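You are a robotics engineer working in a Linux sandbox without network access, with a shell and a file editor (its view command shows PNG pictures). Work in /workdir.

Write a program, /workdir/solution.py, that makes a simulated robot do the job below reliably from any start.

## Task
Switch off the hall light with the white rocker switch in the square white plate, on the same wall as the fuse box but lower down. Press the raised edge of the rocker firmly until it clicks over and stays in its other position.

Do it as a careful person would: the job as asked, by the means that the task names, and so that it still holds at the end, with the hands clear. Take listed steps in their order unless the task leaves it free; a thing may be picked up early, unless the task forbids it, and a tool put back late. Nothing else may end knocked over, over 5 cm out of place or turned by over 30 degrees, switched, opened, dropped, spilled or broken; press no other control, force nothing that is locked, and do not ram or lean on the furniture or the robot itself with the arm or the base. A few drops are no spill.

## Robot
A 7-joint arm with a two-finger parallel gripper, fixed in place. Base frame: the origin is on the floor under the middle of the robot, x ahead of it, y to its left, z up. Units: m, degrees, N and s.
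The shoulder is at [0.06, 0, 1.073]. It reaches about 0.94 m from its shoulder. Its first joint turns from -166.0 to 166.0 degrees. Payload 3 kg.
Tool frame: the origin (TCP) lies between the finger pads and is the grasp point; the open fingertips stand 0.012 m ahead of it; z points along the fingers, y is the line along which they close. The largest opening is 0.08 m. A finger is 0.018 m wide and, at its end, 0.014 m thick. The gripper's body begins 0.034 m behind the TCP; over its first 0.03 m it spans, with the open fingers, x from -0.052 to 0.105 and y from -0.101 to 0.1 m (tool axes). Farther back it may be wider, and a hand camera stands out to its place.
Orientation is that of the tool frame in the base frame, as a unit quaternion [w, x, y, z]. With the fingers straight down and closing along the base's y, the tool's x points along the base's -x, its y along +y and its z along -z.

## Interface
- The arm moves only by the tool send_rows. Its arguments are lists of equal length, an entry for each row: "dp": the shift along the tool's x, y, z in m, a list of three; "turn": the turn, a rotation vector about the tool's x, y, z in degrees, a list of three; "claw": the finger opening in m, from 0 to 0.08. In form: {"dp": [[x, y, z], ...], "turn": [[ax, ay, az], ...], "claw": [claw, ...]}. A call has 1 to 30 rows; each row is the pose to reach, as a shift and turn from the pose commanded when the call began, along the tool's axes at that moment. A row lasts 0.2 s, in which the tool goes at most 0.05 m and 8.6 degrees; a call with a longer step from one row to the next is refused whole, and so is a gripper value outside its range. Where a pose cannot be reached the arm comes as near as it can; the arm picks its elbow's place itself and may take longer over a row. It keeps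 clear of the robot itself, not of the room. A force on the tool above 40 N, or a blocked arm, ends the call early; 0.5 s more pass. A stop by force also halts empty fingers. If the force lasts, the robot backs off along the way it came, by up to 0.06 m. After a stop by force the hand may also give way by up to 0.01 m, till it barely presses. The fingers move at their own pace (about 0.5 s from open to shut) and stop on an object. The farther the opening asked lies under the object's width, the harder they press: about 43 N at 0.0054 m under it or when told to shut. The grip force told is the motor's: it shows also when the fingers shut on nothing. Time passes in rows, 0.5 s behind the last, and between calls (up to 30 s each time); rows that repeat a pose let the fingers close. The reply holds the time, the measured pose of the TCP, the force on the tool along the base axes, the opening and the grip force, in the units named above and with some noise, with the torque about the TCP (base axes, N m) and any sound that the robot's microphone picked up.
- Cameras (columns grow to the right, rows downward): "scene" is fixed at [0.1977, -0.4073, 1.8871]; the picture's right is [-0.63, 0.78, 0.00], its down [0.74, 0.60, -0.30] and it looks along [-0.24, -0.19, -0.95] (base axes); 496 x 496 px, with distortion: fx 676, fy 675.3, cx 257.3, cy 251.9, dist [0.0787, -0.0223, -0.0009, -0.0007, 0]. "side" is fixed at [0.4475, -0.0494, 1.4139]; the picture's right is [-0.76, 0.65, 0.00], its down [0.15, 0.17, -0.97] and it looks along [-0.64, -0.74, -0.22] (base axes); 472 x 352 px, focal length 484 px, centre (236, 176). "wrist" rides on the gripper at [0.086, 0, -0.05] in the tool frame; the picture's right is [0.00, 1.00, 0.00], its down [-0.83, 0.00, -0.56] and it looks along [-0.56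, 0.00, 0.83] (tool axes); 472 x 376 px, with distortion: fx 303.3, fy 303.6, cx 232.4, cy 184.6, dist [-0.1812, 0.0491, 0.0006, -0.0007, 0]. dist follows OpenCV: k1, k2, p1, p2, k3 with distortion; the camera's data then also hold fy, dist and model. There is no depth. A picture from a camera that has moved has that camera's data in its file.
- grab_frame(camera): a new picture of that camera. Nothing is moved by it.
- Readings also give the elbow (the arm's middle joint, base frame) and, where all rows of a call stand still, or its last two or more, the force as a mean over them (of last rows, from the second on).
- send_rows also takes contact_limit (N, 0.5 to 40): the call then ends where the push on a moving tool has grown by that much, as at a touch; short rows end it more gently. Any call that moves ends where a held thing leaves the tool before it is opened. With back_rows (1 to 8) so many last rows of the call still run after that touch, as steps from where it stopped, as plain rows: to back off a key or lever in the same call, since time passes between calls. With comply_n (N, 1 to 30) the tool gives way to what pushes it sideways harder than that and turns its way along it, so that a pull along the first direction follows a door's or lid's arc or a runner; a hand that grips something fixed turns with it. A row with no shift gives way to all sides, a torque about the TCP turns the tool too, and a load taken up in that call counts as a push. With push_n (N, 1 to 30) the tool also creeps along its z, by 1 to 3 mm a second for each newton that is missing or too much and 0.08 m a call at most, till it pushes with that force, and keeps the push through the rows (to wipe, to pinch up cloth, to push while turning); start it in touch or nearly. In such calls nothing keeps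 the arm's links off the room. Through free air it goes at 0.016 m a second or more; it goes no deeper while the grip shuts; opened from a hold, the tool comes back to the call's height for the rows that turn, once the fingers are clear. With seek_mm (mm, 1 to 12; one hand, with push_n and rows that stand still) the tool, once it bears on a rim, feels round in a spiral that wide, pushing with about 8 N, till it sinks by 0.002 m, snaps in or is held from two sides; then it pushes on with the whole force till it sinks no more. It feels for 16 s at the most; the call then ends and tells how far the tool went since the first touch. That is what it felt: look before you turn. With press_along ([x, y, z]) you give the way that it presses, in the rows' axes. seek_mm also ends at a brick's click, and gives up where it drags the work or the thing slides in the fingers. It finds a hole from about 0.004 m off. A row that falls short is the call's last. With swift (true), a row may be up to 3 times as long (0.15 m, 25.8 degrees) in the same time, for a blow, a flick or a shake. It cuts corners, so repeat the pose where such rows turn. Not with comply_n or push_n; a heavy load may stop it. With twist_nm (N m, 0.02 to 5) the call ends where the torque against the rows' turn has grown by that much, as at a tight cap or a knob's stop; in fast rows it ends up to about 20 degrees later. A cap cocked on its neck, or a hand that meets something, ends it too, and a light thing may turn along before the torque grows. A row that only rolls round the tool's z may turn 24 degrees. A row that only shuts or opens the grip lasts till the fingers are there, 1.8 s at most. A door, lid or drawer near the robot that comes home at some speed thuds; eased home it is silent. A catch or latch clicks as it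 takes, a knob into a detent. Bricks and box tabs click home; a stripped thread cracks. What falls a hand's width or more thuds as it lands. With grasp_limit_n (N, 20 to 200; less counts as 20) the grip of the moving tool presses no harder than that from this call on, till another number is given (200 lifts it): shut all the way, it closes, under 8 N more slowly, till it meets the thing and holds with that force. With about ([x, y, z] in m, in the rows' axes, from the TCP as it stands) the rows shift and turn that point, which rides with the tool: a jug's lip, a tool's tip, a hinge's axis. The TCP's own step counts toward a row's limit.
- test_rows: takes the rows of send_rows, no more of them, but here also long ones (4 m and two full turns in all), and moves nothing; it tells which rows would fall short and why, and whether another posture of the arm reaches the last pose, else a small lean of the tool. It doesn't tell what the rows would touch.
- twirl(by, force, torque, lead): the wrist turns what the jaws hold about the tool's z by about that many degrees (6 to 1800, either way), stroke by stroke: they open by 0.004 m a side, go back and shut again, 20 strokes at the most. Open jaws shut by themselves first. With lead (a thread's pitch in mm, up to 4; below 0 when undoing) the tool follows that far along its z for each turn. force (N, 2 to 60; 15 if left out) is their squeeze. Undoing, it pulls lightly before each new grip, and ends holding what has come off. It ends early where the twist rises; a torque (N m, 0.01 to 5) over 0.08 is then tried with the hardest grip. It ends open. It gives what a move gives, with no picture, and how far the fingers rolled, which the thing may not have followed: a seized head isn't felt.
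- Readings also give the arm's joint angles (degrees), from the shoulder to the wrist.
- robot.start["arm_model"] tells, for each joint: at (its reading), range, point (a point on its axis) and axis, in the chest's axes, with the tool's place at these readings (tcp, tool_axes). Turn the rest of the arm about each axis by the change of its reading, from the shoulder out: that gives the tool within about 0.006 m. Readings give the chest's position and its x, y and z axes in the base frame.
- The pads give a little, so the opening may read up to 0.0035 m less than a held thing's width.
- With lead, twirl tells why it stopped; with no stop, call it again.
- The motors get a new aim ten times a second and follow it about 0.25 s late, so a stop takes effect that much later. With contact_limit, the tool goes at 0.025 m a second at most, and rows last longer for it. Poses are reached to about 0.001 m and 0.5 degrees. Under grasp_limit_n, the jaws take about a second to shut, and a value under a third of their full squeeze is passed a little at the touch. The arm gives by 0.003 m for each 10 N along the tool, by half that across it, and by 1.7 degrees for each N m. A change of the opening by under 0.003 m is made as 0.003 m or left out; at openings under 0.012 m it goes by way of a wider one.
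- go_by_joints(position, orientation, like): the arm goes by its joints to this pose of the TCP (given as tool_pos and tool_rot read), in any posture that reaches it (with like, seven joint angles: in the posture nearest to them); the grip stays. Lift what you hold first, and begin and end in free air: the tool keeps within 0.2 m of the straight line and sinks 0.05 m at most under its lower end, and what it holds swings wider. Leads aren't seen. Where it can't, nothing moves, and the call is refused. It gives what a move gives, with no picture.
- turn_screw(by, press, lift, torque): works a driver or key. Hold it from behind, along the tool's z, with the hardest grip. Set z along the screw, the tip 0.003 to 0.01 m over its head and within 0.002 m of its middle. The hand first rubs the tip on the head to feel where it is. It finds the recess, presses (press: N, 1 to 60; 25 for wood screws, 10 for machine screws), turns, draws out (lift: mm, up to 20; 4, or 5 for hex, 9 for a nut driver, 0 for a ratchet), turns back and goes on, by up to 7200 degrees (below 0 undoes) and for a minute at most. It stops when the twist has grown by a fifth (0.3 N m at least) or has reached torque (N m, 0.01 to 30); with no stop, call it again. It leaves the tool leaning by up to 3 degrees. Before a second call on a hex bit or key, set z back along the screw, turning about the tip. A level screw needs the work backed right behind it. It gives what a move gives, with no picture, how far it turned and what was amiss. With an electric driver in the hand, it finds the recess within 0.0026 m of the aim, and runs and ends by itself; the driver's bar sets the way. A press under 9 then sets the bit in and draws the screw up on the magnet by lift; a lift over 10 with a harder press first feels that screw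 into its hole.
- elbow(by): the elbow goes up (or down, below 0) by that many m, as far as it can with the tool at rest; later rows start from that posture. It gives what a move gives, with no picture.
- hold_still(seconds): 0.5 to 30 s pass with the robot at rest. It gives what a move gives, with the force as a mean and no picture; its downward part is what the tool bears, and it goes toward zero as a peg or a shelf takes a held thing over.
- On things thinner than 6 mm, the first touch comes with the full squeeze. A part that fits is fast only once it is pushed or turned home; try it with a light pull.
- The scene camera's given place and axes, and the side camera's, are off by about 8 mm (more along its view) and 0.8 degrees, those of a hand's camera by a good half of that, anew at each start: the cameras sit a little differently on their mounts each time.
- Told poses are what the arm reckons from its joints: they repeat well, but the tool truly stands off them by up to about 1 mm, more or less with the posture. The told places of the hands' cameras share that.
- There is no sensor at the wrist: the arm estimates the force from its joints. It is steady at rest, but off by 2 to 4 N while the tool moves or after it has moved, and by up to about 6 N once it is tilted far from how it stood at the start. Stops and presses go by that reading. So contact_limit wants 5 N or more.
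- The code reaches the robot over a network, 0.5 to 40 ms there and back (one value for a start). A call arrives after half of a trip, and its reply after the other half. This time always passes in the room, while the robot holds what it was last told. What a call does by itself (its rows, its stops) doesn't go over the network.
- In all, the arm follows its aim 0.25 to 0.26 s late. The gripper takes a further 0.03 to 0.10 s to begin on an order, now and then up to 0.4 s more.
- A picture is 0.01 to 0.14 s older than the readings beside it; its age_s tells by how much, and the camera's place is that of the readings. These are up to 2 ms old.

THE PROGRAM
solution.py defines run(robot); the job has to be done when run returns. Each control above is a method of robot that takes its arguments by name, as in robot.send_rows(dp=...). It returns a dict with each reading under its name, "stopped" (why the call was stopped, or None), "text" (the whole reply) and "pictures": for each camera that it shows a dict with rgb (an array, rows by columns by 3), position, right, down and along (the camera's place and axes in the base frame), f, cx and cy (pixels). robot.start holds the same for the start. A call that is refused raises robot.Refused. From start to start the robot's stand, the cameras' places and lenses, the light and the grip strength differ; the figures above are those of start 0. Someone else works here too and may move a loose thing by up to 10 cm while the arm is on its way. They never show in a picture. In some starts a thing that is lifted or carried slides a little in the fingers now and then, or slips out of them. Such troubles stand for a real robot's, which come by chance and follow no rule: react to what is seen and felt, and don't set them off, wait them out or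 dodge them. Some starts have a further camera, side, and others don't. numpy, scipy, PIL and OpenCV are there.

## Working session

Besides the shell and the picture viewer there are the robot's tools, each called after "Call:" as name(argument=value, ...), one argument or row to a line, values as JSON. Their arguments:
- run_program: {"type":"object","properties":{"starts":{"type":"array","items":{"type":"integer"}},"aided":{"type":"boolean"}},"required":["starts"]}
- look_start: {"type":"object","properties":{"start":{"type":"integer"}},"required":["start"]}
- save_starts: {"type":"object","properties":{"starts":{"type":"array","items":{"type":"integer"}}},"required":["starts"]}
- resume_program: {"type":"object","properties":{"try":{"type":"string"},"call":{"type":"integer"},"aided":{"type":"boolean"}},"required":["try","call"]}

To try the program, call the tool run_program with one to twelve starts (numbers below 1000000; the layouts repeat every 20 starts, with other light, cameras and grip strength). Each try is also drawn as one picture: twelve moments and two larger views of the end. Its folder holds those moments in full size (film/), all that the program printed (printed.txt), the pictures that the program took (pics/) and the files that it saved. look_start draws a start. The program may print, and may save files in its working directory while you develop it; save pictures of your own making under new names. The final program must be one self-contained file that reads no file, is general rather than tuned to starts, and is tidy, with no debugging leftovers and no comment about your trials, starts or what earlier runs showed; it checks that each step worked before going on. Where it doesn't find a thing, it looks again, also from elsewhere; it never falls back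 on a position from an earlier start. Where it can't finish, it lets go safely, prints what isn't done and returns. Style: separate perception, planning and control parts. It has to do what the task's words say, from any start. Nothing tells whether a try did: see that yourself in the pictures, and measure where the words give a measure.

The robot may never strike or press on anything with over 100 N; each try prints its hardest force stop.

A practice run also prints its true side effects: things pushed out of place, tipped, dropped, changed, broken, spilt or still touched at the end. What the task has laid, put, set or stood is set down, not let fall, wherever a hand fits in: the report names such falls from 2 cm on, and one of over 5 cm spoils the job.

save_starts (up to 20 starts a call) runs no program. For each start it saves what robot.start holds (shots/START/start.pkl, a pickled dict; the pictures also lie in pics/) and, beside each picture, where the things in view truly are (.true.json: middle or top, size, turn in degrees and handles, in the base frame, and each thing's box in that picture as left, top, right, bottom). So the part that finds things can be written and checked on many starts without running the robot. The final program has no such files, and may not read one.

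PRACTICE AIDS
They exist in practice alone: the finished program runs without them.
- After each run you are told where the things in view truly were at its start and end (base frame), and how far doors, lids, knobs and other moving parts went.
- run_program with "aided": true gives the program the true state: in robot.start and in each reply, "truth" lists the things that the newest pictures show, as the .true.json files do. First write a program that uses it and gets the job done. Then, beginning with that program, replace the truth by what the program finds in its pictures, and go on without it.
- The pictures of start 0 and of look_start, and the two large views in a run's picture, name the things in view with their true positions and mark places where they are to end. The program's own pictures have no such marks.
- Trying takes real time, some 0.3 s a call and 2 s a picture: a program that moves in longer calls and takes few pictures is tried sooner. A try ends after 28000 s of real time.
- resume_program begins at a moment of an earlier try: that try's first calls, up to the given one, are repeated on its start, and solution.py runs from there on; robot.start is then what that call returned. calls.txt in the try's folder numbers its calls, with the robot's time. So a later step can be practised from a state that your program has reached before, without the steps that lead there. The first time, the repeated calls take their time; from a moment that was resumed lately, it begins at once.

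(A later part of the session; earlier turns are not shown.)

View /workdir/dev/v.png

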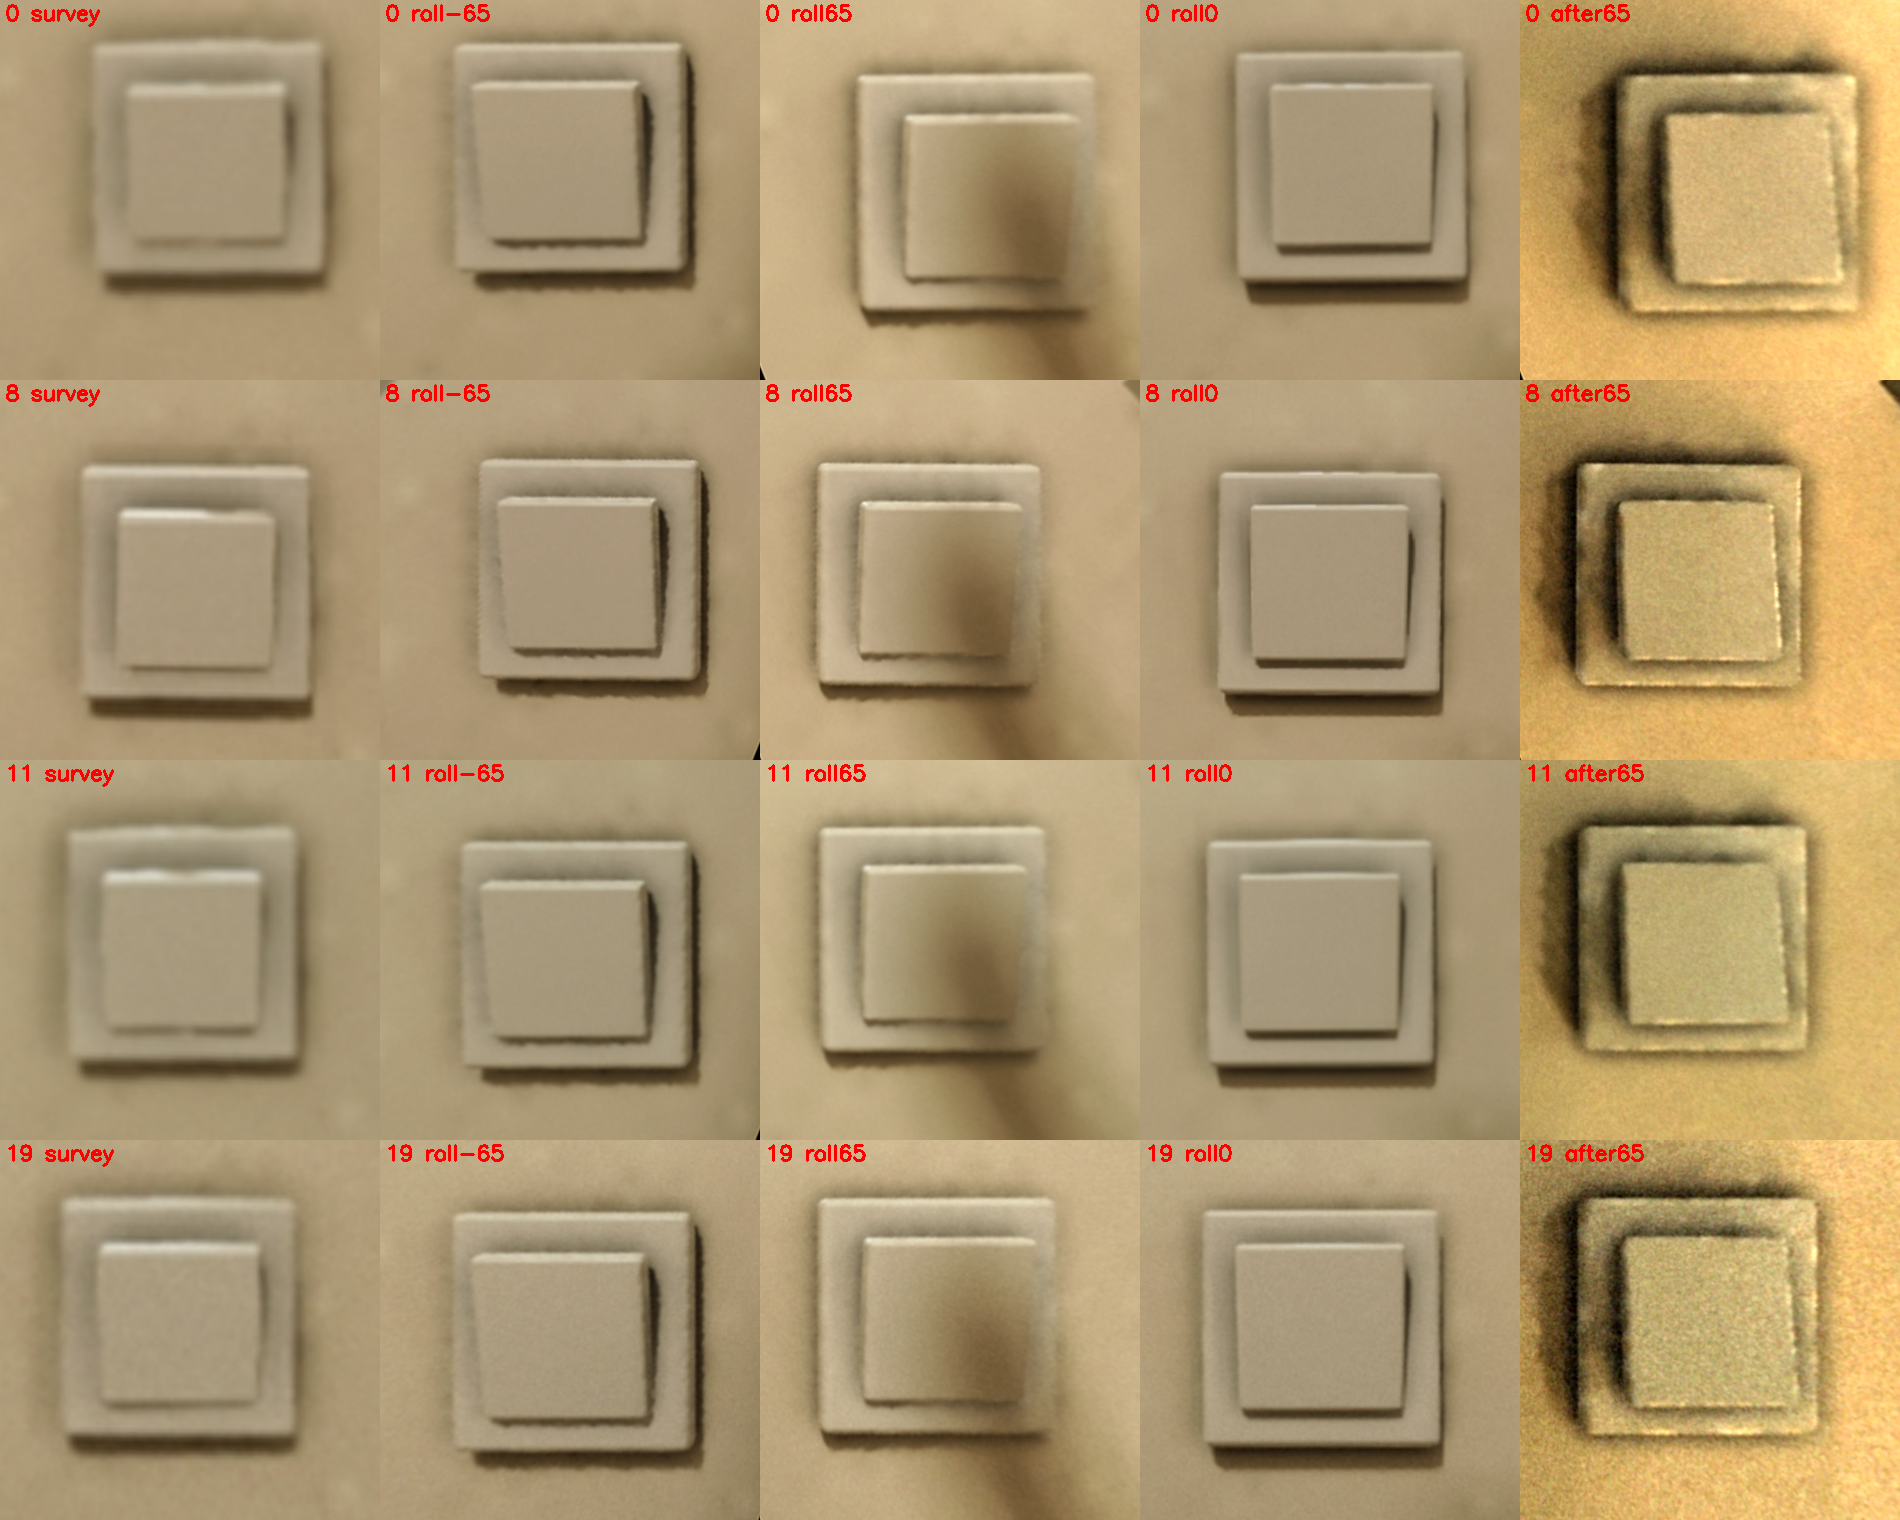

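```bash
cd /workdir; python3 - <<'E'
import pickle,numpy as np
from scipy.spatial.transform import Rotation as Rot
np.set_printoptions(precision=3,suppress=True,linewidth=200)
for s in range(20):
    d=pickle.load(open(f'shots/{s}/start.pkl','rb'))
    w,x,y,z=d['tool_rot']; R=Rot.from_quat([x,y,z,w]).as_matrix(); p=d['pictures']['wrist']; sc=d['pictures']['scene']
    t=np.array(d['tool_pos']); a=sc['position']+sc['along']*((t-sc['position'])@sc['along'])
    print(s,R.T@(p['position']-t),R.T@p['along'],p['rgb'].shape,p['f'],p['cx'],p['cy'],p.get('dist'),p.get('model'),sc.get('model'),round(np.degrees(np.arctan2(a[1],a[0]-.06))))
E
```

```text
0 [ 0.086 -0.001 -0.051] [-0.563 -0.001  0.827] (376, 472, 3) 303.3 232.4 184.6 [-0.181  0.049  0.001 -0.001  0.   ] radial radial -91
1 [ 0.086  0.001 -0.051] [-0.563  0.001  0.826] (376, 472, 3) 303.3 232.4 184.6 [-0.181  0.049  0.001 -0.001  0.   ] radial radial -98
2 [ 0.086 -0.001 -0.051] [-0.563 -0.002  0.827] (376, 472, 3) 303.3 232.4 184.6 [-0.181  0.049  0.001 -0.001  0.   ] radial radial -95
3 [ 0.087  0.001 -0.051] [-0.563 -0.     0.826] (376, 472, 3) 303.3 232.4 184.6 [-0.181  0.049  0.001 -0.001  0.   ] radial radial -90
4 [ 0.086 -0.001 -0.051] [-0.563 -0.001  0.827] (376, 472, 3) 303.3 232.4 184.6 [-0.181  0.049  0.001 -0.001  0.   ] radial radial -93
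5 [ 0.086  0.001 -0.051] [-0.563 -0.003  0.827] (376, 472, 3) 303.3 232.4 184.6 [-0.181  0.049  0.001 -0.001  0.   ] radial radial -84
6 [ 0.087 -0.    -0.05 ] [-0.561  0.001  0.828] (376, 472, 3) 303.3 232.4 184.6 [-0.181  0.049  0.001 -0.001  0.   ] radial radial -90
7 [ 0.086  0.001 -0.051] [-0.561  0.     0.828] (376, 472, 3) 303.3 232.4 184.6 [-0.181  0.049  0.001 -0.001  0.   ] radial radial -82
8 [ 0.085  0.    -0.051] [-0.563  0.001  0.826] (376, 472, 3) 303.3 232.4 184.6 [-0.181  0.049  0.001 -0.001  0.   ] radial radial -94
9 [ 0.087  0.001 -0.051] [-0.565 -0.001  0.826] (376, 472, 3) 303.3 232.4 184.6 [-0.181  0.049  0.001 -0.001  0.   ] radial radial -85
10 [ 0.086 -0.001 -0.051] [-0.563  0.001  0.826] (376, 472, 3) 303.3 232.4 184.6 [-0.181  0.049  0.001 -0.001  0.   ] radial radial -107
11 [ 0.085 -0.    -0.051] [-0.561  0.001  0.828] (376, 472, 3) 303.3 232.4 184.6 [-0.181  0.049  0.001 -0.001  0.   ] radial radial -93
12 [ 0.086  0.001 -0.051] [-0.561  0.001  0.828] (376, 472, 3) 303.3 232.4 184.6 [-0.181  0.049  0.001 -0.001  0.   ] radial radial -93
13 [ 0.086  0.001 -0.051] [-0.564  0.     0.826] (376, 472, 3) 303.3 232.4 184.6 [-0.181  0.049  0.001 -0.001  0.   ] radial radial -94
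14 [ 0.087  0.    -0.051] [-0.563 -0.     0.827] (376, 472, 3) 303.3 232.4 184.6 [-0.181  0.049  0.001 -0.001  0.   ] radial radial -83
15 [ 0.085 -0.    -0.051] [-0.562 -0.     0.827] (376, 472, 3) 303.3 232.4 184.6 [-0.181  0.049  0.001 -0.001  0.   ] radial radial -94
16 [ 0.086 -0.001 -0.051] [-0.564 -0.001  0.826] (376, 472, 3) 303.3 232.4 184.6 [-0.181  0.049  0.001 -0.001  0.   ] radial radial -93
17 [ 0.087  0.    -0.051] [-0.562  0.002  0.827] (376, 472, 3) 303.3 232.4 184.6 [-0.181  0.049  0.001 -0.001  0.   ] radial radial -94
18 [ 0.087  0.    -0.051] [-0.563 -0.001  0.826] (376, 472, 3) 303.3 232.4 184.6 [-0.181  0.049  0.001 -0.001  0.   ] radial radial -89
19 [ 0.086 -0.001 -0.051] [-0.563  0.001  0.826] (376, 472, 3) 303.3 232.4 184.6 [-0.181  0.049  0.001 -0.001  0.   ] radial radial -93
```

```bash
cd /workdir; cp solution.py dev/collect.py; cat > solution.py <<'E'
"""Switch off the hall light by pressing the raised edge of its wall rocker.

The hand camera searches the walls for a square rocker in a square plate. A
model of the switch, fitted to several views, gives its place and its raised
edge. The shut fingertips press that edge in small steps until it clicks, and a
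last look checks that the rocker has stayed over.

Units are m, degrees and N, in the base frame. A heading is a level direction,
counted from the base's x toward its y; a wall's heading points into the wall.
"""
from dataclasses import dataclass

import cv2
import numpy as np
from scipy.optimize import least_squares
from scipy.spatial.transform import Rotation

UP = np.array([0.0, 0.0, 1.0])
SHOULDER = np.array([0.06, 0.0, 1.073])
REACH = 0.94


class Unfinished(Exception):
    """The job cannot go on; the message tells what is missing."""


def heading_of(direction):
    return float(np.degrees(np.arctan2(direction[1], direction[0])))


def wall_axes(heading):
    """Right, down and inward, as seen by someone who faces the wall."""
    angle = np.radians(heading)
    inward = np.array([np.cos(angle), np.sin(angle), 0.0])
    return np.array([np.cross(inward, UP), -UP, inward])


# ----------------------------------------------------------------------------
# Perception
# ----------------------------------------------------------------------------

PLATE_SIDE = 0.08           # a usual wall plate; the fit measures the real one
ROCKER_SHARE = 0.68         # the rocker's side as a share of the plate's
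PLATE_CELLS = 40            # the plate's side in cells of the search grid
EDGE_SLOPE = 0.02           # change of log brightness per cell at a clear edge
MIN_SCORE = 0.3
MIN_TILT = 3.0
CORNERS = np.array([[-1.0, -1.0], [1.0, -1.0], [1.0, 1.0], [-1.0, 1.0]])


class View:
    """A picture and the camera that took it."""

    def __init__(self, picture):
        self.position = np.array(picture["position"], float)
        axes = np.array([picture["right"], picture["down"], picture["along"]])
        self.axes = Rotation.from_matrix(axes).as_matrix()
        self.focal = np.array([picture["f"], picture.get("fy", picture["f"])])
        self.centre = np.array([picture["cx"], picture["cy"]])
        self.dist = picture.get("dist", np.zeros(5))
        grey = np.asarray(picture["rgb"], np.float32).mean(axis=2)
        self.log_grey = np.log(grey + 5.0)

    def sample(self, points):
        """Log brightness at a grid of points, and which of them are in view."""
        local = (points - self.position) @ self.axes.T
        depth = np.maximum(local[..., 2], 1e-3)
        x, y = local[..., 0] / depth, local[..., 1] / depth
        k1, k2, p1, p2, k3 = self.dist
        r2 = x * x + y * y
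        radial = 1 + r2 * (k1 + r2 * (k2 + r2 * k3))
        bent = np.stack([x * radial + 2 * p1 * x * y + p2 * (r2 + 2 * x * x),
                         y * radial + 2 * p2 * x * y + p1 * (r2 + 2 * y * y)], -1)
        pixels = np.clip(bent * self.focal + self.centre, -1e4, 1e4)
        last = np.array(self.log_grey.shape[::-1]) - 1
        seen = (r2 < 2.0) & np.all((pixels >= 0) & (pixels <= last), axis=-1)
        values = cv2.remap(self.log_grey, pixels.astype(np.float32), None,
                           cv2.INTER_LINEAR, borderMode=cv2.BORDER_REPLICATE)
        return values, seen

    def wall_patch(self, middle, heading, half_cells, cell):
        """The picture laid flat on an upright plane through middle."""
        right, down, _ = wall_axes(heading)
        steps = np.arange(-half_cells, half_cells + 1) * cell
        return self.sample(middle + steps[None, :, None] * right
                           + steps[:, None, None] * down)


@dataclass
class Candidate:
    """Where one picture suggests a plate, if that has the usual size."""
    score: float
    middle: np.ndarray
    heading: float


@dataclass
class Sighting:
    """The plate's and the rocker's corners, as rays (x/z, y/z) of one view."""
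    view: View
    rays: np.ndarray


@dataclass
class Switch:
    middle: np.ndarray      # of the plate's face
    heading: float
    plate_side: float = PLATE_SIDE
    rocker_side: float = PLATE_SIDE * ROCKER_SHARE
    rocker_rise: float = 0.005
    tilt: float = 0.0       # above 0 where the rocker's upper edge is raised
    misfit: float = 0.0     # typical miss of the fitted corners, in pixels

    def rocker_point(self, across, up):
        right, _, inward = wall_axes(self.heading)
        tilt = np.radians(self.tilt)
        return (self.middle + across * right + up * np.cos(tilt) * UP
                - (self.rocker_rise + up * np.sin(tilt)) * inward)

    def corners(self):
        plate = self.middle + CORNERS * self.plate_side / 2 @ wall_axes(self.heading)[:2]
        rocker = [self.rocker_point(x, -y) for x, y in CORNERS * self.rocker_side / 2]
        return np.vstack([plate, rocker])

    @property
    def raised_edge(self):
        """1 for the upper edge, -1 for the lower, 0 where it is unclear."""
        return int(np.sign(self.tilt)) if abs(self.tilt) >= MIN_TILT else 0

    @property
    def plausible(self):
        return (self.misfit < 2.5
                and 0.06 < self.plate_side < 0.11
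                and np.linalg.norm(self.middle - SHOULDER) < REACH)


def sharp_slopes(patch, blur):
    """Slopes to the right and downward, less those of soft shadows."""
    detail = (cv2.GaussianBlur(patch, (0, 0), blur)
              - cv2.GaussianBlur(patch, (0, 0), 6 * blur))
    return (cv2.Sobel(detail, -1, 1, 0, scale=1 / 8),
            cv2.Sobel(detail, -1, 0, 1, scale=1 / 8))


def square_score(slope_x, slope_y, side):
    """For each cell, how well a bright square of that side fits around it."""
    half, length = round(side / 2), round(0.8 * side) | 1
    upright, level = cv2.blur(slope_x, (1, length)), cv2.blur(slope_y, (length, 1))
    product = 1.0
    for edge, axis, play in ((upright, 1, np.ones((1, 3))), (level, 0, np.ones((3, 1)))):
        for sign in (1, -1):
            strength = cv2.dilate(np.maximum(sign * edge, 0), play)
            product = product * np.roll(strength, sign * half, axis)
    return np.sqrt(np.sqrt(product))


def switch_score(patch, seen):
    """For each cell, how well a plain rocker in its plate fits around it."""
    slopes = [np.tanh(slope / EDGE_SLOPE) for slope in sharp_slopes(patch, 0.8)]
    plate = square_score(*slopes, PLATE_CELLS)
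    rocker = square_score(*slopes, PLATE_CELLS * ROCKER_SHARE)
    rocker = cv2.dilate(rocker, np.ones((5, 5)))
    face = round(PLATE_CELLS * ROCKER_SHARE / 2) | 1
    clutter = cv2.blur(np.maximum(*np.abs(slopes)), (face, face))
    whole = cv2.erode(seen.astype(np.uint8), np.ones((PLATE_CELLS + 5,) * 2),
                      borderValue=0)
    return (np.sqrt(plate * rocker) - clutter) * whole


def best_candidate(view, direction, spread, headings, distances):
    """The best match within spread (a tangent) of a line of sight."""
    best = Candidate(0.0, view.position, 0.0)
    half_cells = round(spread * view.focal[0])
    for heading in headings:
        patch, seen = view.wall_patch(view.position + direction, heading,
                                      half_cells, 1 / view.focal[0])
        for distance in distances:
            width = distance * len(patch) / view.focal[0]
            cells = round(width / PLATE_SIDE * PLATE_CELLS)
            score = switch_score(
                cv2.resize(patch, (cells, cells), interpolation=cv2.INTER_AREA),
                cv2.resize(seen.astype(np.float32), (cells, cells)) > 0.5)
            _, top, _, place = cv2.minMaxLoc(score)
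            offset = ((np.array(place) + 0.5) / cells - 0.5) * width
            middle = view.position + distance * direction + offset @ wall_axes(heading)[:2]
            if top > best.score and np.linalg.norm(middle - SHOULDER) < 1.1 * REACH:
                best = Candidate(top, middle, heading)
    return best if best.score >= MIN_SCORE else None


def search_picture(view):
    """Look for the switch all over a picture, on a wall of any heading."""
    headings = heading_of(view.axes[2]) + np.arange(-50, 51, 10)
    return best_candidate(view, view.axes[2], 0.9, headings, np.geomspace(0.22, 0.7, 18))


def search_near(view, expected):
    """Look for the switch about where a candidate or an earlier fit puts it."""
    sight = expected.middle - view.position
    distance = np.linalg.norm(sight)
    return best_candidate(view, sight / distance, 0.1 + PLATE_SIDE / distance,
                          expected.heading + np.array([0, -8, 8]),
                          distance * np.geomspace(0.75, 1.33, 15))


def trace_side(slope, at, half, play):
    """The strongest line near column at, as its offset and lean from the middle."""
    middle = len(slope) // 2
    along = np.linspace(-0.8, 0.8, 41) * half
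    offsets, leans = np.meshgrid(at + np.arange(-play, play + 0.1, 0.5),
                                 np.linspace(-0.14, 0.14, 29))
    columns = middle + offsets.reshape(-1, 1) + leans.reshape(-1, 1) * along
    rows = np.broadcast_to(middle + along, columns.shape)
    values = cv2.remap(slope, columns.astype(np.float32), rows.astype(np.float32),
                       cv2.INTER_LINEAR)
    best = np.argmax((np.sign(values) * np.sqrt(np.abs(values))).sum(axis=1))
    return offsets.flat[best], leans.flat[best]


def trace_square(slope_x, slope_y, half, play):
    """Corners of the bright square near the patch's middle, in cells from it."""
    upright = {s: trace_side(-s * slope_x, s * half, half, play) for s in (-1, 1)}
    level = {s: trace_side(-s * slope_y.T.copy(), s * half, half, play) for s in (-1, 1)}
    corners = []
    for x, y in CORNERS:
        (x0, x_lean), (y0, y_lean) = upright[x], level[y]
        corners.append(np.linalg.solve([[1, -x_lean], [-y_lean, 1]], [x0, y0]))
    return np.array(corners)


def outline(view, candidate):
    """Trace the plate and the rocker of a candidate closely."""
    half = 80
    cell = PLATE_SIDE / 2 / half
    patch, _ = view.wall_patch(candidate.middle, candidate.heading, 3 * half // 2, cell)
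    pixel = np.linalg.norm(candidate.middle - view.position) / view.focal[0]
    slopes = sharp_slopes(patch, max(1.5, 0.7 * pixel / cell))
    corners = np.vstack([trace_square(*slopes, half, 0.1 * half),
                         trace_square(*slopes, half * ROCKER_SHARE, 0.14 * half)])
    points = candidate.middle + corners * cell @ wall_axes(candidate.heading)[:2]
    local = (points - view.position) @ view.axes.T
    return Sighting(view, local[:, :2] / local[:, 2:])


def fit_switch(sightings, guess):
    """Fit the switch, and the hand camera's error on its mount, to all corners."""
    start = Switch(guess.middle, guess.heading)
    mean = np.r_[start.middle, start.heading, start.plate_side, start.rocker_side,
                 start.rocker_rise, start.tilt, np.zeros(6)]
    spread = np.r_[[0.3] * 3, 40, 0.03, 0.03, 0.004, 15, [0.004] * 3, [0.4] * 3]

    def misses(values):
        corners = Switch(values[:3], *values[3:8]).corners()
        shift, turn = values[8:11], Rotation.from_rotvec(values[11:], degrees=True)
        pixels = []
        for sighting in sightings:
            view = sighting.view
            local = turn.apply((corners - view.position) @ view.axes.T - shift)
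            pixels.append((local[:, :2] / local[:, 2:] - sighting.rays) * view.focal)
        return np.ravel(pixels)

    def residuals(steps):
        miss = misses(mean + spread * steps)
        return np.r_[miss / (1 + miss ** 2 / 2) ** 0.25, steps]

    values = mean + spread * least_squares(residuals, np.zeros(len(mean))).x
    return Switch(values[:3], *values[3:8], misfit=np.mean(np.abs(misses(values))))
E
cat > dev/offline.py <<'E'
import pickle,numpy as np,sys,glob,time,cv2
sys.path.insert(0,'.')
import solution as S
np.set_printoptions(precision=1,suppress=True,linewidth=200)
S.MIN_SCORE=0.01
for d in sorted(glob.glob('runs/00[45]_start*')):
    c,st,shots=pickle.load(open(d+'/shots.pkl','rb'))
    V={t:S.View(p) for t,p,_ in shots}
    print(d)
    for t in ('pan+','pan-','survey','survey2'):
        t0=time.time(); k=S.search_picture(V[t])
        print('  ',t,round(k.score,2),(k.middle-c)*1000,round(k.heading),round(time.time()-t0,1))
E
python3 dev/offline.py
```

```text
runs/004_start1
   pan+ 0.38 [692.2  14.6 159.3] -96 1.5
   pan- 0.36 [-366.3  215.2  174.1] -155 1.3
   survey 0.84 [ -3.  -55.6  -8. ] -91 1.5
   survey2 0.77 [-14.  -55.7  -9.8] -90 1.4
runs/005_start0
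   pan+ 0.85 [ -9.2 -24.9   8.5] -90 1.4
   pan- 0.47 [-345.9  294.1  116.5] -169 1.4
   survey 0.85 [ -1.1 -31.1   3.9] -85 1.3
   survey2 0.85 [-10.6 -21.4   7.8] -85 1.3
runs/005_start10
   pan+ 0.83 [ -5.9 -29.5  -7. ] -85 1.2
   pan- 0.31 [-544.6   19.    78.5] -175 1.3
   survey 0.82 [  0.9 -20.   -7.3] -100 1.3
   survey2 0.83 [ -4.5 -40.8 -10.4] -90 1.3
runs/005_start11
   pan+ 0.52 [284.7  55.8 157.3] -100 1.3
   pan- 0.53 [-311.   289.   116.1] -170 1.5
   survey 0.87 [  4.6 -42.1  -8.1] -95 1.4
   survey2 0.84 [ -7.1 -40.9  -7.9] -95 1.4
runs/005_start12
   pan+ 0.52 [357.5  79.4 170.8] -44 1.4
   pan- 0.83 [ 12.9 -50.1 -15.9] -84 1.4
   survey 0.84 [ -4.3 -30.6  -8.4] -80 1.2
   survey2 0.79 [ -8.1 -22.   -4. ] -89 1.3
runs/005_start19
   pan+ 0.35 [326.4  52.7 196.9] -47 1.4
   pan- 0.5 [-290.7  289.4  115.5] -167 1.4
   survey 0.82 [  4.7 -12.5   1.8] -82 1.3
   survey2 0.75 [ 1.3 -3.1  3.4] -82 1.4
runs/005_start5
   pan+ 0.34 [718.7  -7.  170.5] -93 1.5
   pan- 0.8 [  2.7 -28.6  -2.2] -93 1.3
   survey 0.81 [-11.7 -29.4  -2.8] -88 1.4
   survey2 0.59 [ -9.3 -12.7  -3.5] -88 1.4
runs/005_start7
   pan+ 0.41 [481.1 155.8 170.8] -44 1.4
   pan- 0.84 [  5.9 -43.1  -6.8] -94 1.3
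   survey 0.8 [-10.5 -44.2  -8. ] -89 1.4
   survey2 0.72 [-12.9 -26.7  -3.9] -89 1.5
runs/005_start8
   pan+ 0.52 [300.8  33.2 148.6] -38 1.5
   pan- 0.45 [-309.9  280.8  113.7] -168 1.4
   survey 0.87 [ -3.3 -39.4 -15.9] -93 1.5
   survey2 0.84 [-12.1 -39.9 -16.4] -93 1.5
```

```bash
cd /workdir; cat > dev/fp.py <<'E'
import pickle,numpy as np,sys,glob,time,cv2
sys.path.insert(0,'.')
import solution as S
S.MIN_SCORE=0.01
ims=[]
for s,t in [(0,'pan-'),(11,'pan+'),(11,'pan-'),(12,'pan+'),(5,'survey2'),(8,'pan+')]:
    c,st,shots=pickle.load(open(f'runs/005_start{s}/shots.pkl','rb'))
    p={t:p for t,p,_ in shots}[t]; v=S.View(p); k=S.search_picture(v)
    P=S.Switch(k.middle,k.heading).corners()
    K=np.array([[p['f'],0,p['cx']],[0,p['fy'],p['cy']],[0,0,1]])
    uv=cv2.projectPoints((P-v.position)@v.axes.T,np.zeros(3),np.zeros(3),K,p['dist'])[0].reshape(2,4,2)
    im=p['rgb'][:,:,::-1].copy(); cv2.polylines(im,list(uv.round().astype('i4')),True,(0,0,255)); ims.append(im)
cv2.imwrite('dev/v.png',np.vstack([np.hstack(ims[:3]),np.hstack(ims[3:])]))
E
python3 dev/fp.py
```

```text
(no output)
```

View /workdir/dev/v.png

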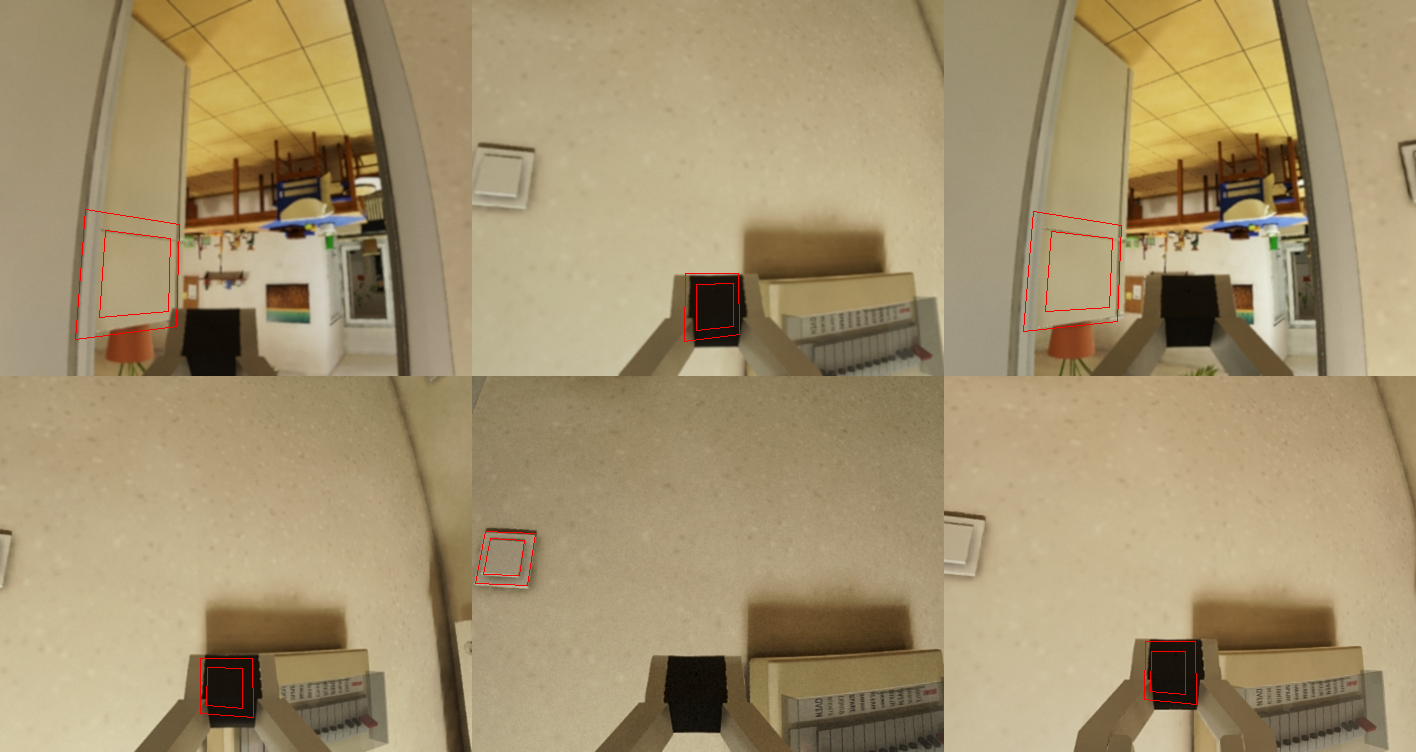

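```bash
cd /workdir; python3 - <<'E'
s=open('solution.py').read()
a=s.index("def sharp_slopes"); b=s.index("def square_score")
s=s[:a]+'''def slopes_of(patch, blur):
    """Slopes to the right and downward."""
    smooth = cv2.GaussianBlur(patch, (0, 0), blur)
    return (cv2.Sobel(smooth, -1, 1, 0, scale=1 / 8),
            cv2.Sobel(smooth, -1, 0, 1, scale=1 / 8))


def box_sum(values, side):
    return cv2.boxFilter(values, -1, (round(side) | 1,) * 2, normalize=False)


'''+s[b:]
s=s.replace("sharp_slopes","slopes_of")
a=s.index("def switch_score"); b=s.index("def best_candidate")
s=s[:a]+'''def switch_score(patch, seen):
    """For each cell, how well a plain rocker in a plate on a plain wall fits there."""
    slopes = [np.tanh(slope / EDGE_SLOPE) for slope in slopes_of(patch, 0.8)]
    plate = square_score(*slopes, PLATE_CELLS)
    rocker = square_score(*slopes, PLATE_CELLS * ROCKER_SHARE)
    rocker = cv2.dilate(rocker, np.ones((5, 5)))
    busy = np.maximum(*np.abs(slopes)) ** 2 * seen
    face, near, far = PLATE_CELLS * np.array([ROCKER_SHARE / 2, 1.4, 2.0])
    clutter = (box_sum(busy, face) / face ** 2
               + (box_sum(busy, far) - box_sum(busy, near)) / (far ** 2 - near ** 2))
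    whole = cv2.erode(seen.astype(np.uint8), np.ones((PLATE_CELLS + 5,) * 2),
                      borderValue=0)
    return (np.sqrt(plate * rocker) - 0.6 * clutter) * whole


'''+s[b:]
open('solution.py','w').write(s)
E
cat > dev/offline.py <<'E'
import pickle,numpy as np,sys,glob,time,cv2
sys.path.insert(0,'.')
import solution as S
np.set_printoptions(precision=1,suppress=True,linewidth=200)
S.MIN_SCORE=0.01
def show(n,f,c): print('   ',n,(f.rocker_point(0,0)-c)*1000,'hd %.1f plate %.1f rocker %.1f rise %.1f tilt %.1f misfit %.2f'%(f.heading,f.plate_side*1e3,f.rocker_side*1e3,f.rocker_rise*1e3,f.tilt,f.misfit))
for d in sorted(glob.glob('runs/00[45]_start*')):
    c,st,shots=pickle.load(open(d+'/shots.pkl','rb'))
    V={t:S.View(p) for t,p,_ in shots}
    K={t:S.search_picture(V[t]) for t in ('pan+','pan-','survey','survey2')}
    print(d,[(round(k.score,2),'T' if k and np.linalg.norm(k.middle-c)<.08 else 'F') for k in K.values() if k])
    k=K['survey']; sg=[S.outline(V['survey'],k),S.outline(V['survey2'],S.search_near(V['survey2'],k))]
    f=S.fit_switch(sg,k); show('2v',f,c)
    for tag in ('roll','after'):
        ks=[(V[t],S.search_near(V[t],f)) for t in V if t.startswith(tag)]
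        cl=[S.outline(v,k) for v,k in ks]
        f=S.fit_switch((sg if tag=='roll' else [])+cl,f); show(tag+str([round(k.score,2) for v,k in ks]),f,c)
E
python3 dev/offline.py
```

```text
runs/004_start1 [(0.36, 'F'), (0.44, 'F'), (0.93, 'T'), (0.88, 'T')]
    2v [ 0.  -1.3  2.6] hd -90.0 plate 78.4 rocker 53.1 rise 6.2 tilt 5.9 misfit 0.21
    roll[0.79, 0.73, 0.9] [0.1 0.5 0.5] hd -89.0 plate 78.2 rocker 53.0 rise 5.7 tilt 1.9 misfit 1.14
    after[0.87, 0.81, 0.9] [-1.   8.1  2.8] hd -90.0 plate 76.8 rocker 51.4 rise 7.7 tilt -5.2 misfit 0.73
runs/005_start0 [(0.94, 'T'), (0.53, 'F'), (0.95, 'T'), (0.94, 'T')]
    2v [-5.7  1.3 11. ] hd -88.8 plate 79.7 rocker 53.0 rise 5.5 tilt 2.3 misfit 0.32
    roll[0.88, 0.01, 0.95] [ 0.7 -1.2  1.1] hd -86.7 plate 79.6 rocker 54.6 rise 5.2 tilt 9.6 misfit 3.48
    after[0.91, 0.82, 0.92] [-1.1 16.7  7. ] hd -89.3 plate 75.5 rocker 50.7 rise 7.6 tilt -6.0 misfit 0.47
runs/005_start10 [(0.93, 'T'), (0.37, 'F'), (0.93, 'T'), (0.93, 'T')]
    2v [-3.5 -5.  -3.5] hd -90.4 plate 80.1 rocker 53.7 rise 4.9 tilt 2.5 misfit 0.32
    roll[0.89, 0.07, 0.94] [-4.   0.8 -1.6] hd -90.2 plate 78.8 rocker 53.8 rise 4.3 tilt 10.5 misfit 11.22
    after[0.85, 0.75, 0.88] [ 0.2 -0.6 -0.3] hd -89.6 plate 79.4 rocker 53.4 rise 7.6 tilt -5.7 misfit 0.57
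runs/005_start11 [(0.59, 'T'), (0.52, 'F'), (0.95, 'T'), (0.93, 'T')]
    2v [2.8 1.7 1.6] hd -88.2 plate 79.7 rocker 53.5 rise 5.7 tilt 3.9 misfit 0.31
    roll[0.89, 0.07, 0.95] [-9.3  9.   4.5] hd -88.5 plate 78.7 rocker 53.4 rise 6.6 tilt 7.2 misfit 11.35
    after[0.9, 0.86, 0.92] [-0.  -2.  -1.1] hd -89.8 plate 82.0 rocker 55.4 rise 7.6 tilt -5.3 misfit 0.50
runs/005_start12 [(0.29, 'F'), (0.95, 'T'), (0.94, 'T'), (0.91, 'T')]
    2v [-0.7  4.8 -0.2] hd -89.1 plate 79.8 rocker 53.2 rise 6.2 tilt 3.9 misfit 0.45
    roll[0.88, 0.04, 0.94] [-10.9   8.8   0.5] hd -86.2 plate 78.7 rocker 53.7 rise 5.6 tilt 10.9 misfit 11.17
    after[0.92, 0.88, 0.93] [ 0.2 -1.  -1.3] hd -89.7 plate 82.4 rocker 55.5 rise 7.5 tilt -4.8 misfit 0.59
runs/005_start19 [(0.22, 'F'), (0.53, 'F'), (0.94, 'T'), (0.88, 'T')]
    2v [4.  9.6 6. ] hd -88.3 plate 79.9 rocker 53.3 rise 6.2 tilt 4.2 misfit 0.38
    roll[0.87, 0.02, 0.94] [-10.9  14.6   9.1] hd -89.9 plate 78.6 rocker 53.6 rise 6.2 tilt 7.8 misfit 12.19
    after[0.87, 0.81, 0.89] [-0.1 -0.6  0.3] hd -89.8 plate 85.0 rocker 57.4 rise 6.6 tilt -3.7 misfit 1.36
runs/005_start5 [(0.32, 'F'), (0.92, 'T'), (0.92, 'T'), (0.8, 'T')]
    2v [-4.8  4.5  2.6] hd -88.5 plate 80.2 rocker 54.3 rise 6.3 tilt 5.1 misfit 0.33
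    roll[0.89, 0.04, 0.94] [-18.6  16.7  10.7] hd -88.7 plate 79.4 rocker 53.6 rise 6.7 tilt 7.3 misfit 11.06
    after[0.85, 0.74, 0.88] [-1.  -5.6 -2.1] hd -90.0 plate 86.1 rocker 58.2 rise 7.4 tilt -5.1 misfit 0.52
runs/005_start7 [(0.37, 'F'), (0.93, 'T'), (0.91, 'T'), (0.85, 'T')]
    2v [-1.7  0.7  2.3] hd -87.4 plate 80.5 rocker 53.8 rise 5.7 tilt 6.0 misfit 0.29
    roll[0.91, 0.04, 0.95] [-28.4  33.7  33.2] hd -89.0 plate 72.1 rocker 49.2 rise 5.7 tilt 8.8 misfit 9.58
    after[0.9, 0.82, 0.91] [ 0.2  1.8 -0.1] hd -89.5 plate 81.6 rocker 55.1 rise 7.3 tilt -5.4 misfit 0.57
runs/005_start8 [(0.22, 'F'), (0.53, 'F'), (0.95, 'T'), (0.92, 'T')]
    2v [-2.  -0.  -5.6] hd -90.1 plate 79.8 rocker 53.4 rise 6.5 tilt 3.5 misfit 0.36
    roll[0.91, 0.09, 0.96] [-5.9  3.3 -9.6] hd -91.6 plate 79.3 rocker 53.9 rise 4.7 tilt 3.2 misfit 9.39
    after[0.88, 0.82, 0.91] [ 0.8 -9.6 -5.1] hd -90.2 plate 83.7 rocker 56.5 rise 8.0 tilt -5.1 misfit 0.54
```

```bash
cd /workdir; python3 - <<'E'
s=open('solution.py').read()
a=s.index("def slopes_of"); b=s.index("def box_sum")
s=s[:a]+'''def slopes_of(patch, blur):
    """Slopes to the right and downward, less those of soft shadows."""
    detail = (cv2.GaussianBlur(patch, (0, 0), blur)
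              - cv2.GaussianBlur(patch, (0, 0), 6 * blur))
    return (cv2.Sobel(detail, -1, 1, 0, scale=1 / 8),
            cv2.Sobel(detail, -1, 0, 1, scale=1 / 8))


'''+s[b:]
s=s.replace("- 0.6 * clutter","- clutter")
a=s.index("def fit_switch")
s=s[:a]+'''def side_misses(sighting, corners, shift, turn):
    """By how many pixels both ends of each side miss the line that was traced."""
    view = sighting.view
    local = turn.apply((corners - view.position) @ view.axes.T - shift)
    miss = (local[:, :2] / local[:, 2:] - sighting.rays) * view.focal
    run = sighting.rays[NEXT_CORNER] - sighting.rays
    normal = run[:, ::-1] * [1, -1] / np.linalg.norm(run, axis=1, keepdims=True)
    return np.array([(miss * normal).sum(axis=1), (miss[NEXT_CORNER] * normal).sum(axis=1)])


def side_doubts(view, switch):
    """How far each traced side may be off, in pixels.

    Where a flank faces the camera, the trace may follow either of its edges.
    """
    corners, inward = switch.corners(), wall_axes(switch.heading)[2]
    outward = (corners + corners[NEXT_CORNER]) / 2 - switch.middle
    outward -= np.outer(outward @ inward, inward)
    sight = view.position - switch.middle - outward
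    outward /= np.linalg.norm(outward, axis=1, keepdims=True)
    distance = np.linalg.norm(sight, axis=1)
    facing = np.maximum((outward * sight).sum(axis=1) / distance, 0)
    return 0.5 + 0.6 * FLANK_DEPTH * facing * view.focal[0] / distance


def fit_switch(sightings, guess):
    """Fit the switch, and the hand camera's error on its mount, to all sightings."""
    start = Switch(guess.middle, guess.heading)
    doubts = [side_doubts(sighting.view, start) for sighting in sightings]
    mean = np.r_[start.middle, start.heading, start.plate_side, start.rocker_side,
                 start.rocker_rise, start.tilt, np.zeros(6)]
    spread = np.r_[[0.3] * 3, 40, 0.03, 0.03, 0.004, 15, [0.005] * 3, [0.5] * 3]

    def misses(values):
        corners = Switch(values[:3], *values[3:8]).corners()
        shift, turn = values[8:11], Rotation.from_rotvec(values[11:], degrees=True)
        return np.ravel([side_misses(sighting, corners, shift, turn) / doubt
                         for sighting, doubt in zip(sightings, doubts)])

    def residuals(steps):
        miss = misses(mean + spread * steps)
        return np.r_[miss / (1 + miss ** 2 / 2) ** 0.25, steps]

    values = mean + spread * least_squares(residuals, np.zeros(len(mean))).x
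    return Switch(values[:3], *values[3:8], misfit=np.mean(np.abs(misses(values))))
'''
s=s.replace("CORNERS = np.array([[-1.0","NEXT_CORNER = [1, 2, 3, 0, 5, 6, 7, 4]\nCORNERS = np.array([[-1.0").replace("MIN_SCORE =","FLANK_DEPTH = 0.007         # about how far the plate and the rocker stand out\nMIN_SCORE =")
open('solution.py','w').write(s)
E
python3 dev/offline.py
```

```text
runs/004_start1 [(0.1, 'F'), (0.08, 'F'), (0.84, 'T'), (0.8, 'T')]
    2v [-0.8 -1.4  2.7] hd -90.6 plate 78.7 rocker 52.8 rise 6.6 tilt 5.4 misfit 0.37
    roll[0.77, 0.81, 0.83] [-0.6  0.4 -0.4] hd -89.7 plate 78.4 rocker 53.1 rise 6.8 tilt 4.7 misfit 1.68
    after[0.72, 0.55, 0.72] [-1.1  3.1  0.7] hd -89.7 plate 76.8 rocker 52.5 rise 5.6 tilt -6.2 misfit 0.81
runs/005_start0 [(0.88, 'T'), (0.12, 'F'), (0.88, 'T'), (0.88, 'T')]
    2v [-5.6  0.8 11.8] hd -89.1 plate 79.6 rocker 53.1 rise 5.3 tilt 3.9 misfit 0.50
    roll[0.78, 0.25, 0.87] [-0.7  2.4  0.6] hd -91.5 plate 79.4 rocker 54.2 rise 5.9 tilt 5.6 misfit 1.94
    after[0.8, 0.6, 0.77] [-1.4 16.2  7. ] hd -89.2 plate 74.8 rocker 51.2 rise 5.5 tilt -6.4 misfit 1.17
runs/005_start10 [(0.87, 'T'), (0.16, 'F'), (0.86, 'T'), (0.86, 'T')]
    2v [-3.7 -5.7 -3.1] hd -90.5 plate 80.0 rocker 54.2 rise 4.6 tilt 5.9 misfit 0.47
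    roll[0.77, 0.33, 0.83] [ 1.1 -1.1  0.1] hd -90.8 plate 79.3 rocker 54.1 rise 5.4 tilt 4.9 misfit 0.85
    after[0.75, 0.49, 0.73] [ 0.2 -4.5 -2. ] hd -90.5 plate 80.3 rocker 54.6 rise 6.5 tilt -6.7 misfit 0.63
runs/005_start11 [(0.39, 'T'), (0.25, 'F'), (0.89, 'T'), (0.86, 'T')]
    2v [2.4 1.7 1.8] hd -89.2 plate 79.5 rocker 53.4 rise 6.6 tilt 5.2 misfit 0.49
    roll[0.78, 0.4, 0.84] [ 0.4 -1.7 -0.7] hd -90.3 plate 79.0 rocker 54.0 rise 5.9 tilt 5.4 misfit 0.78
    after[0.8, 0.67, 0.76] [-0.1 -0.1 -0.5] hd -89.8 plate 80.1 rocker 54.5 rise 6.9 tilt -7.0 misfit 0.56
runs/005_start12 [(0.17, 'F'), (0.86, 'T'), (0.88, 'T'), (0.82, 'T')]
    2v [-0.6  4.5  0.3] hd -89.2 plate 79.4 rocker 53.2 rise 6.5 tilt 5.0 misfit 0.63
    roll[0.77, 0.28, 0.84] [-0.1  3.5  0.3] hd -90.1 plate 79.5 rocker 53.8 rise 7.5 tilt 6.6 misfit 2.05
    after[0.78, 0.66, 0.73] [-0.1  1.9  0.1] hd -89.4 plate 80.5 rocker 54.8 rise 6.3 tilt -6.4 misfit 0.82
runs/005_start19 [(0.1, 'F'), (0.17, 'F'), (0.87, 'T'), (0.81, 'T')]
    2v [4.1 9.4 6.1] hd -88.8 plate 79.6 rocker 53.7 rise 5.9 tilt 6.8 misfit 0.58
    roll[0.77, 0.36, 0.86] [0.1 0.2 0.6] hd -90.1 plate 79.5 rocker 54.3 rise 6.2 tilt 5.9 misfit 1.03
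    after[0.75, 0.57, 0.7] [-0.6  4.5  2.3] hd -89.5 plate 81.4 rocker 55.6 rise 6.0 tilt -6.2 misfit 1.69
runs/005_start5 [(0.12, 'F'), (0.82, 'T'), (0.83, 'T'), (0.66, 'T')]
    2v [-5.   7.6  3.1] hd -87.7 plate 80.1 rocker 54.5 rise 6.3 tilt 7.8 misfit 0.37
    roll[0.76, 0.32, 0.84] [-0.5  0.6  0.8] hd -90.4 plate 80.0 rocker 54.5 rise 6.8 tilt 5.5 misfit 0.88
    after[0.7, 0.42, 0.7] [-1.1 -5.7 -2.5] hd -90.0 plate 84.6 rocker 58.3 rise 5.9 tilt -6.8 misfit 0.66
runs/005_start7 [(0.07, 'F'), (0.86, 'T'), (0.83, 'T'), (0.76, 'T')]
    2v [-1.4  1.7  3.1] hd -87.7 plate 80.2 rocker 54.2 rise 5.1 tilt 8.1 misfit 0.41
    roll[0.78, 0.27, 0.84] [ 0.5 -0.  -0.9] hd -90.0 plate 79.7 rocker 54.3 rise 5.9 tilt 5.5 misfit 1.03
    after[0.79, 0.59, 0.72] [0.2 4.2 0.9] hd -90.0 plate 78.6 rocker 54.1 rise 5.3 tilt -5.9 misfit 1.79
runs/005_start8 [(0.22, 'F'), (0.1, 'F'), (0.89, 'T'), (0.85, 'T')]
    2v [-1.3 -1.2 -4.7] hd -89.9 plate 79.7 rocker 53.6 rise 6.5 tilt 4.9 misfit 0.60
    roll[0.76, 0.25, 0.83] [ 1.4 -1.3 -0.6] hd -90.6 plate 79.2 rocker 54.0 rise 5.6 tilt 4.4 misfit 0.87
    after[0.78, 0.58, 0.73] [ 0.9 -7.8 -3.9] hd -90.5 plate 81.8 rocker 55.7 rise 6.0 tilt -7.5 misfit 0.55
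```

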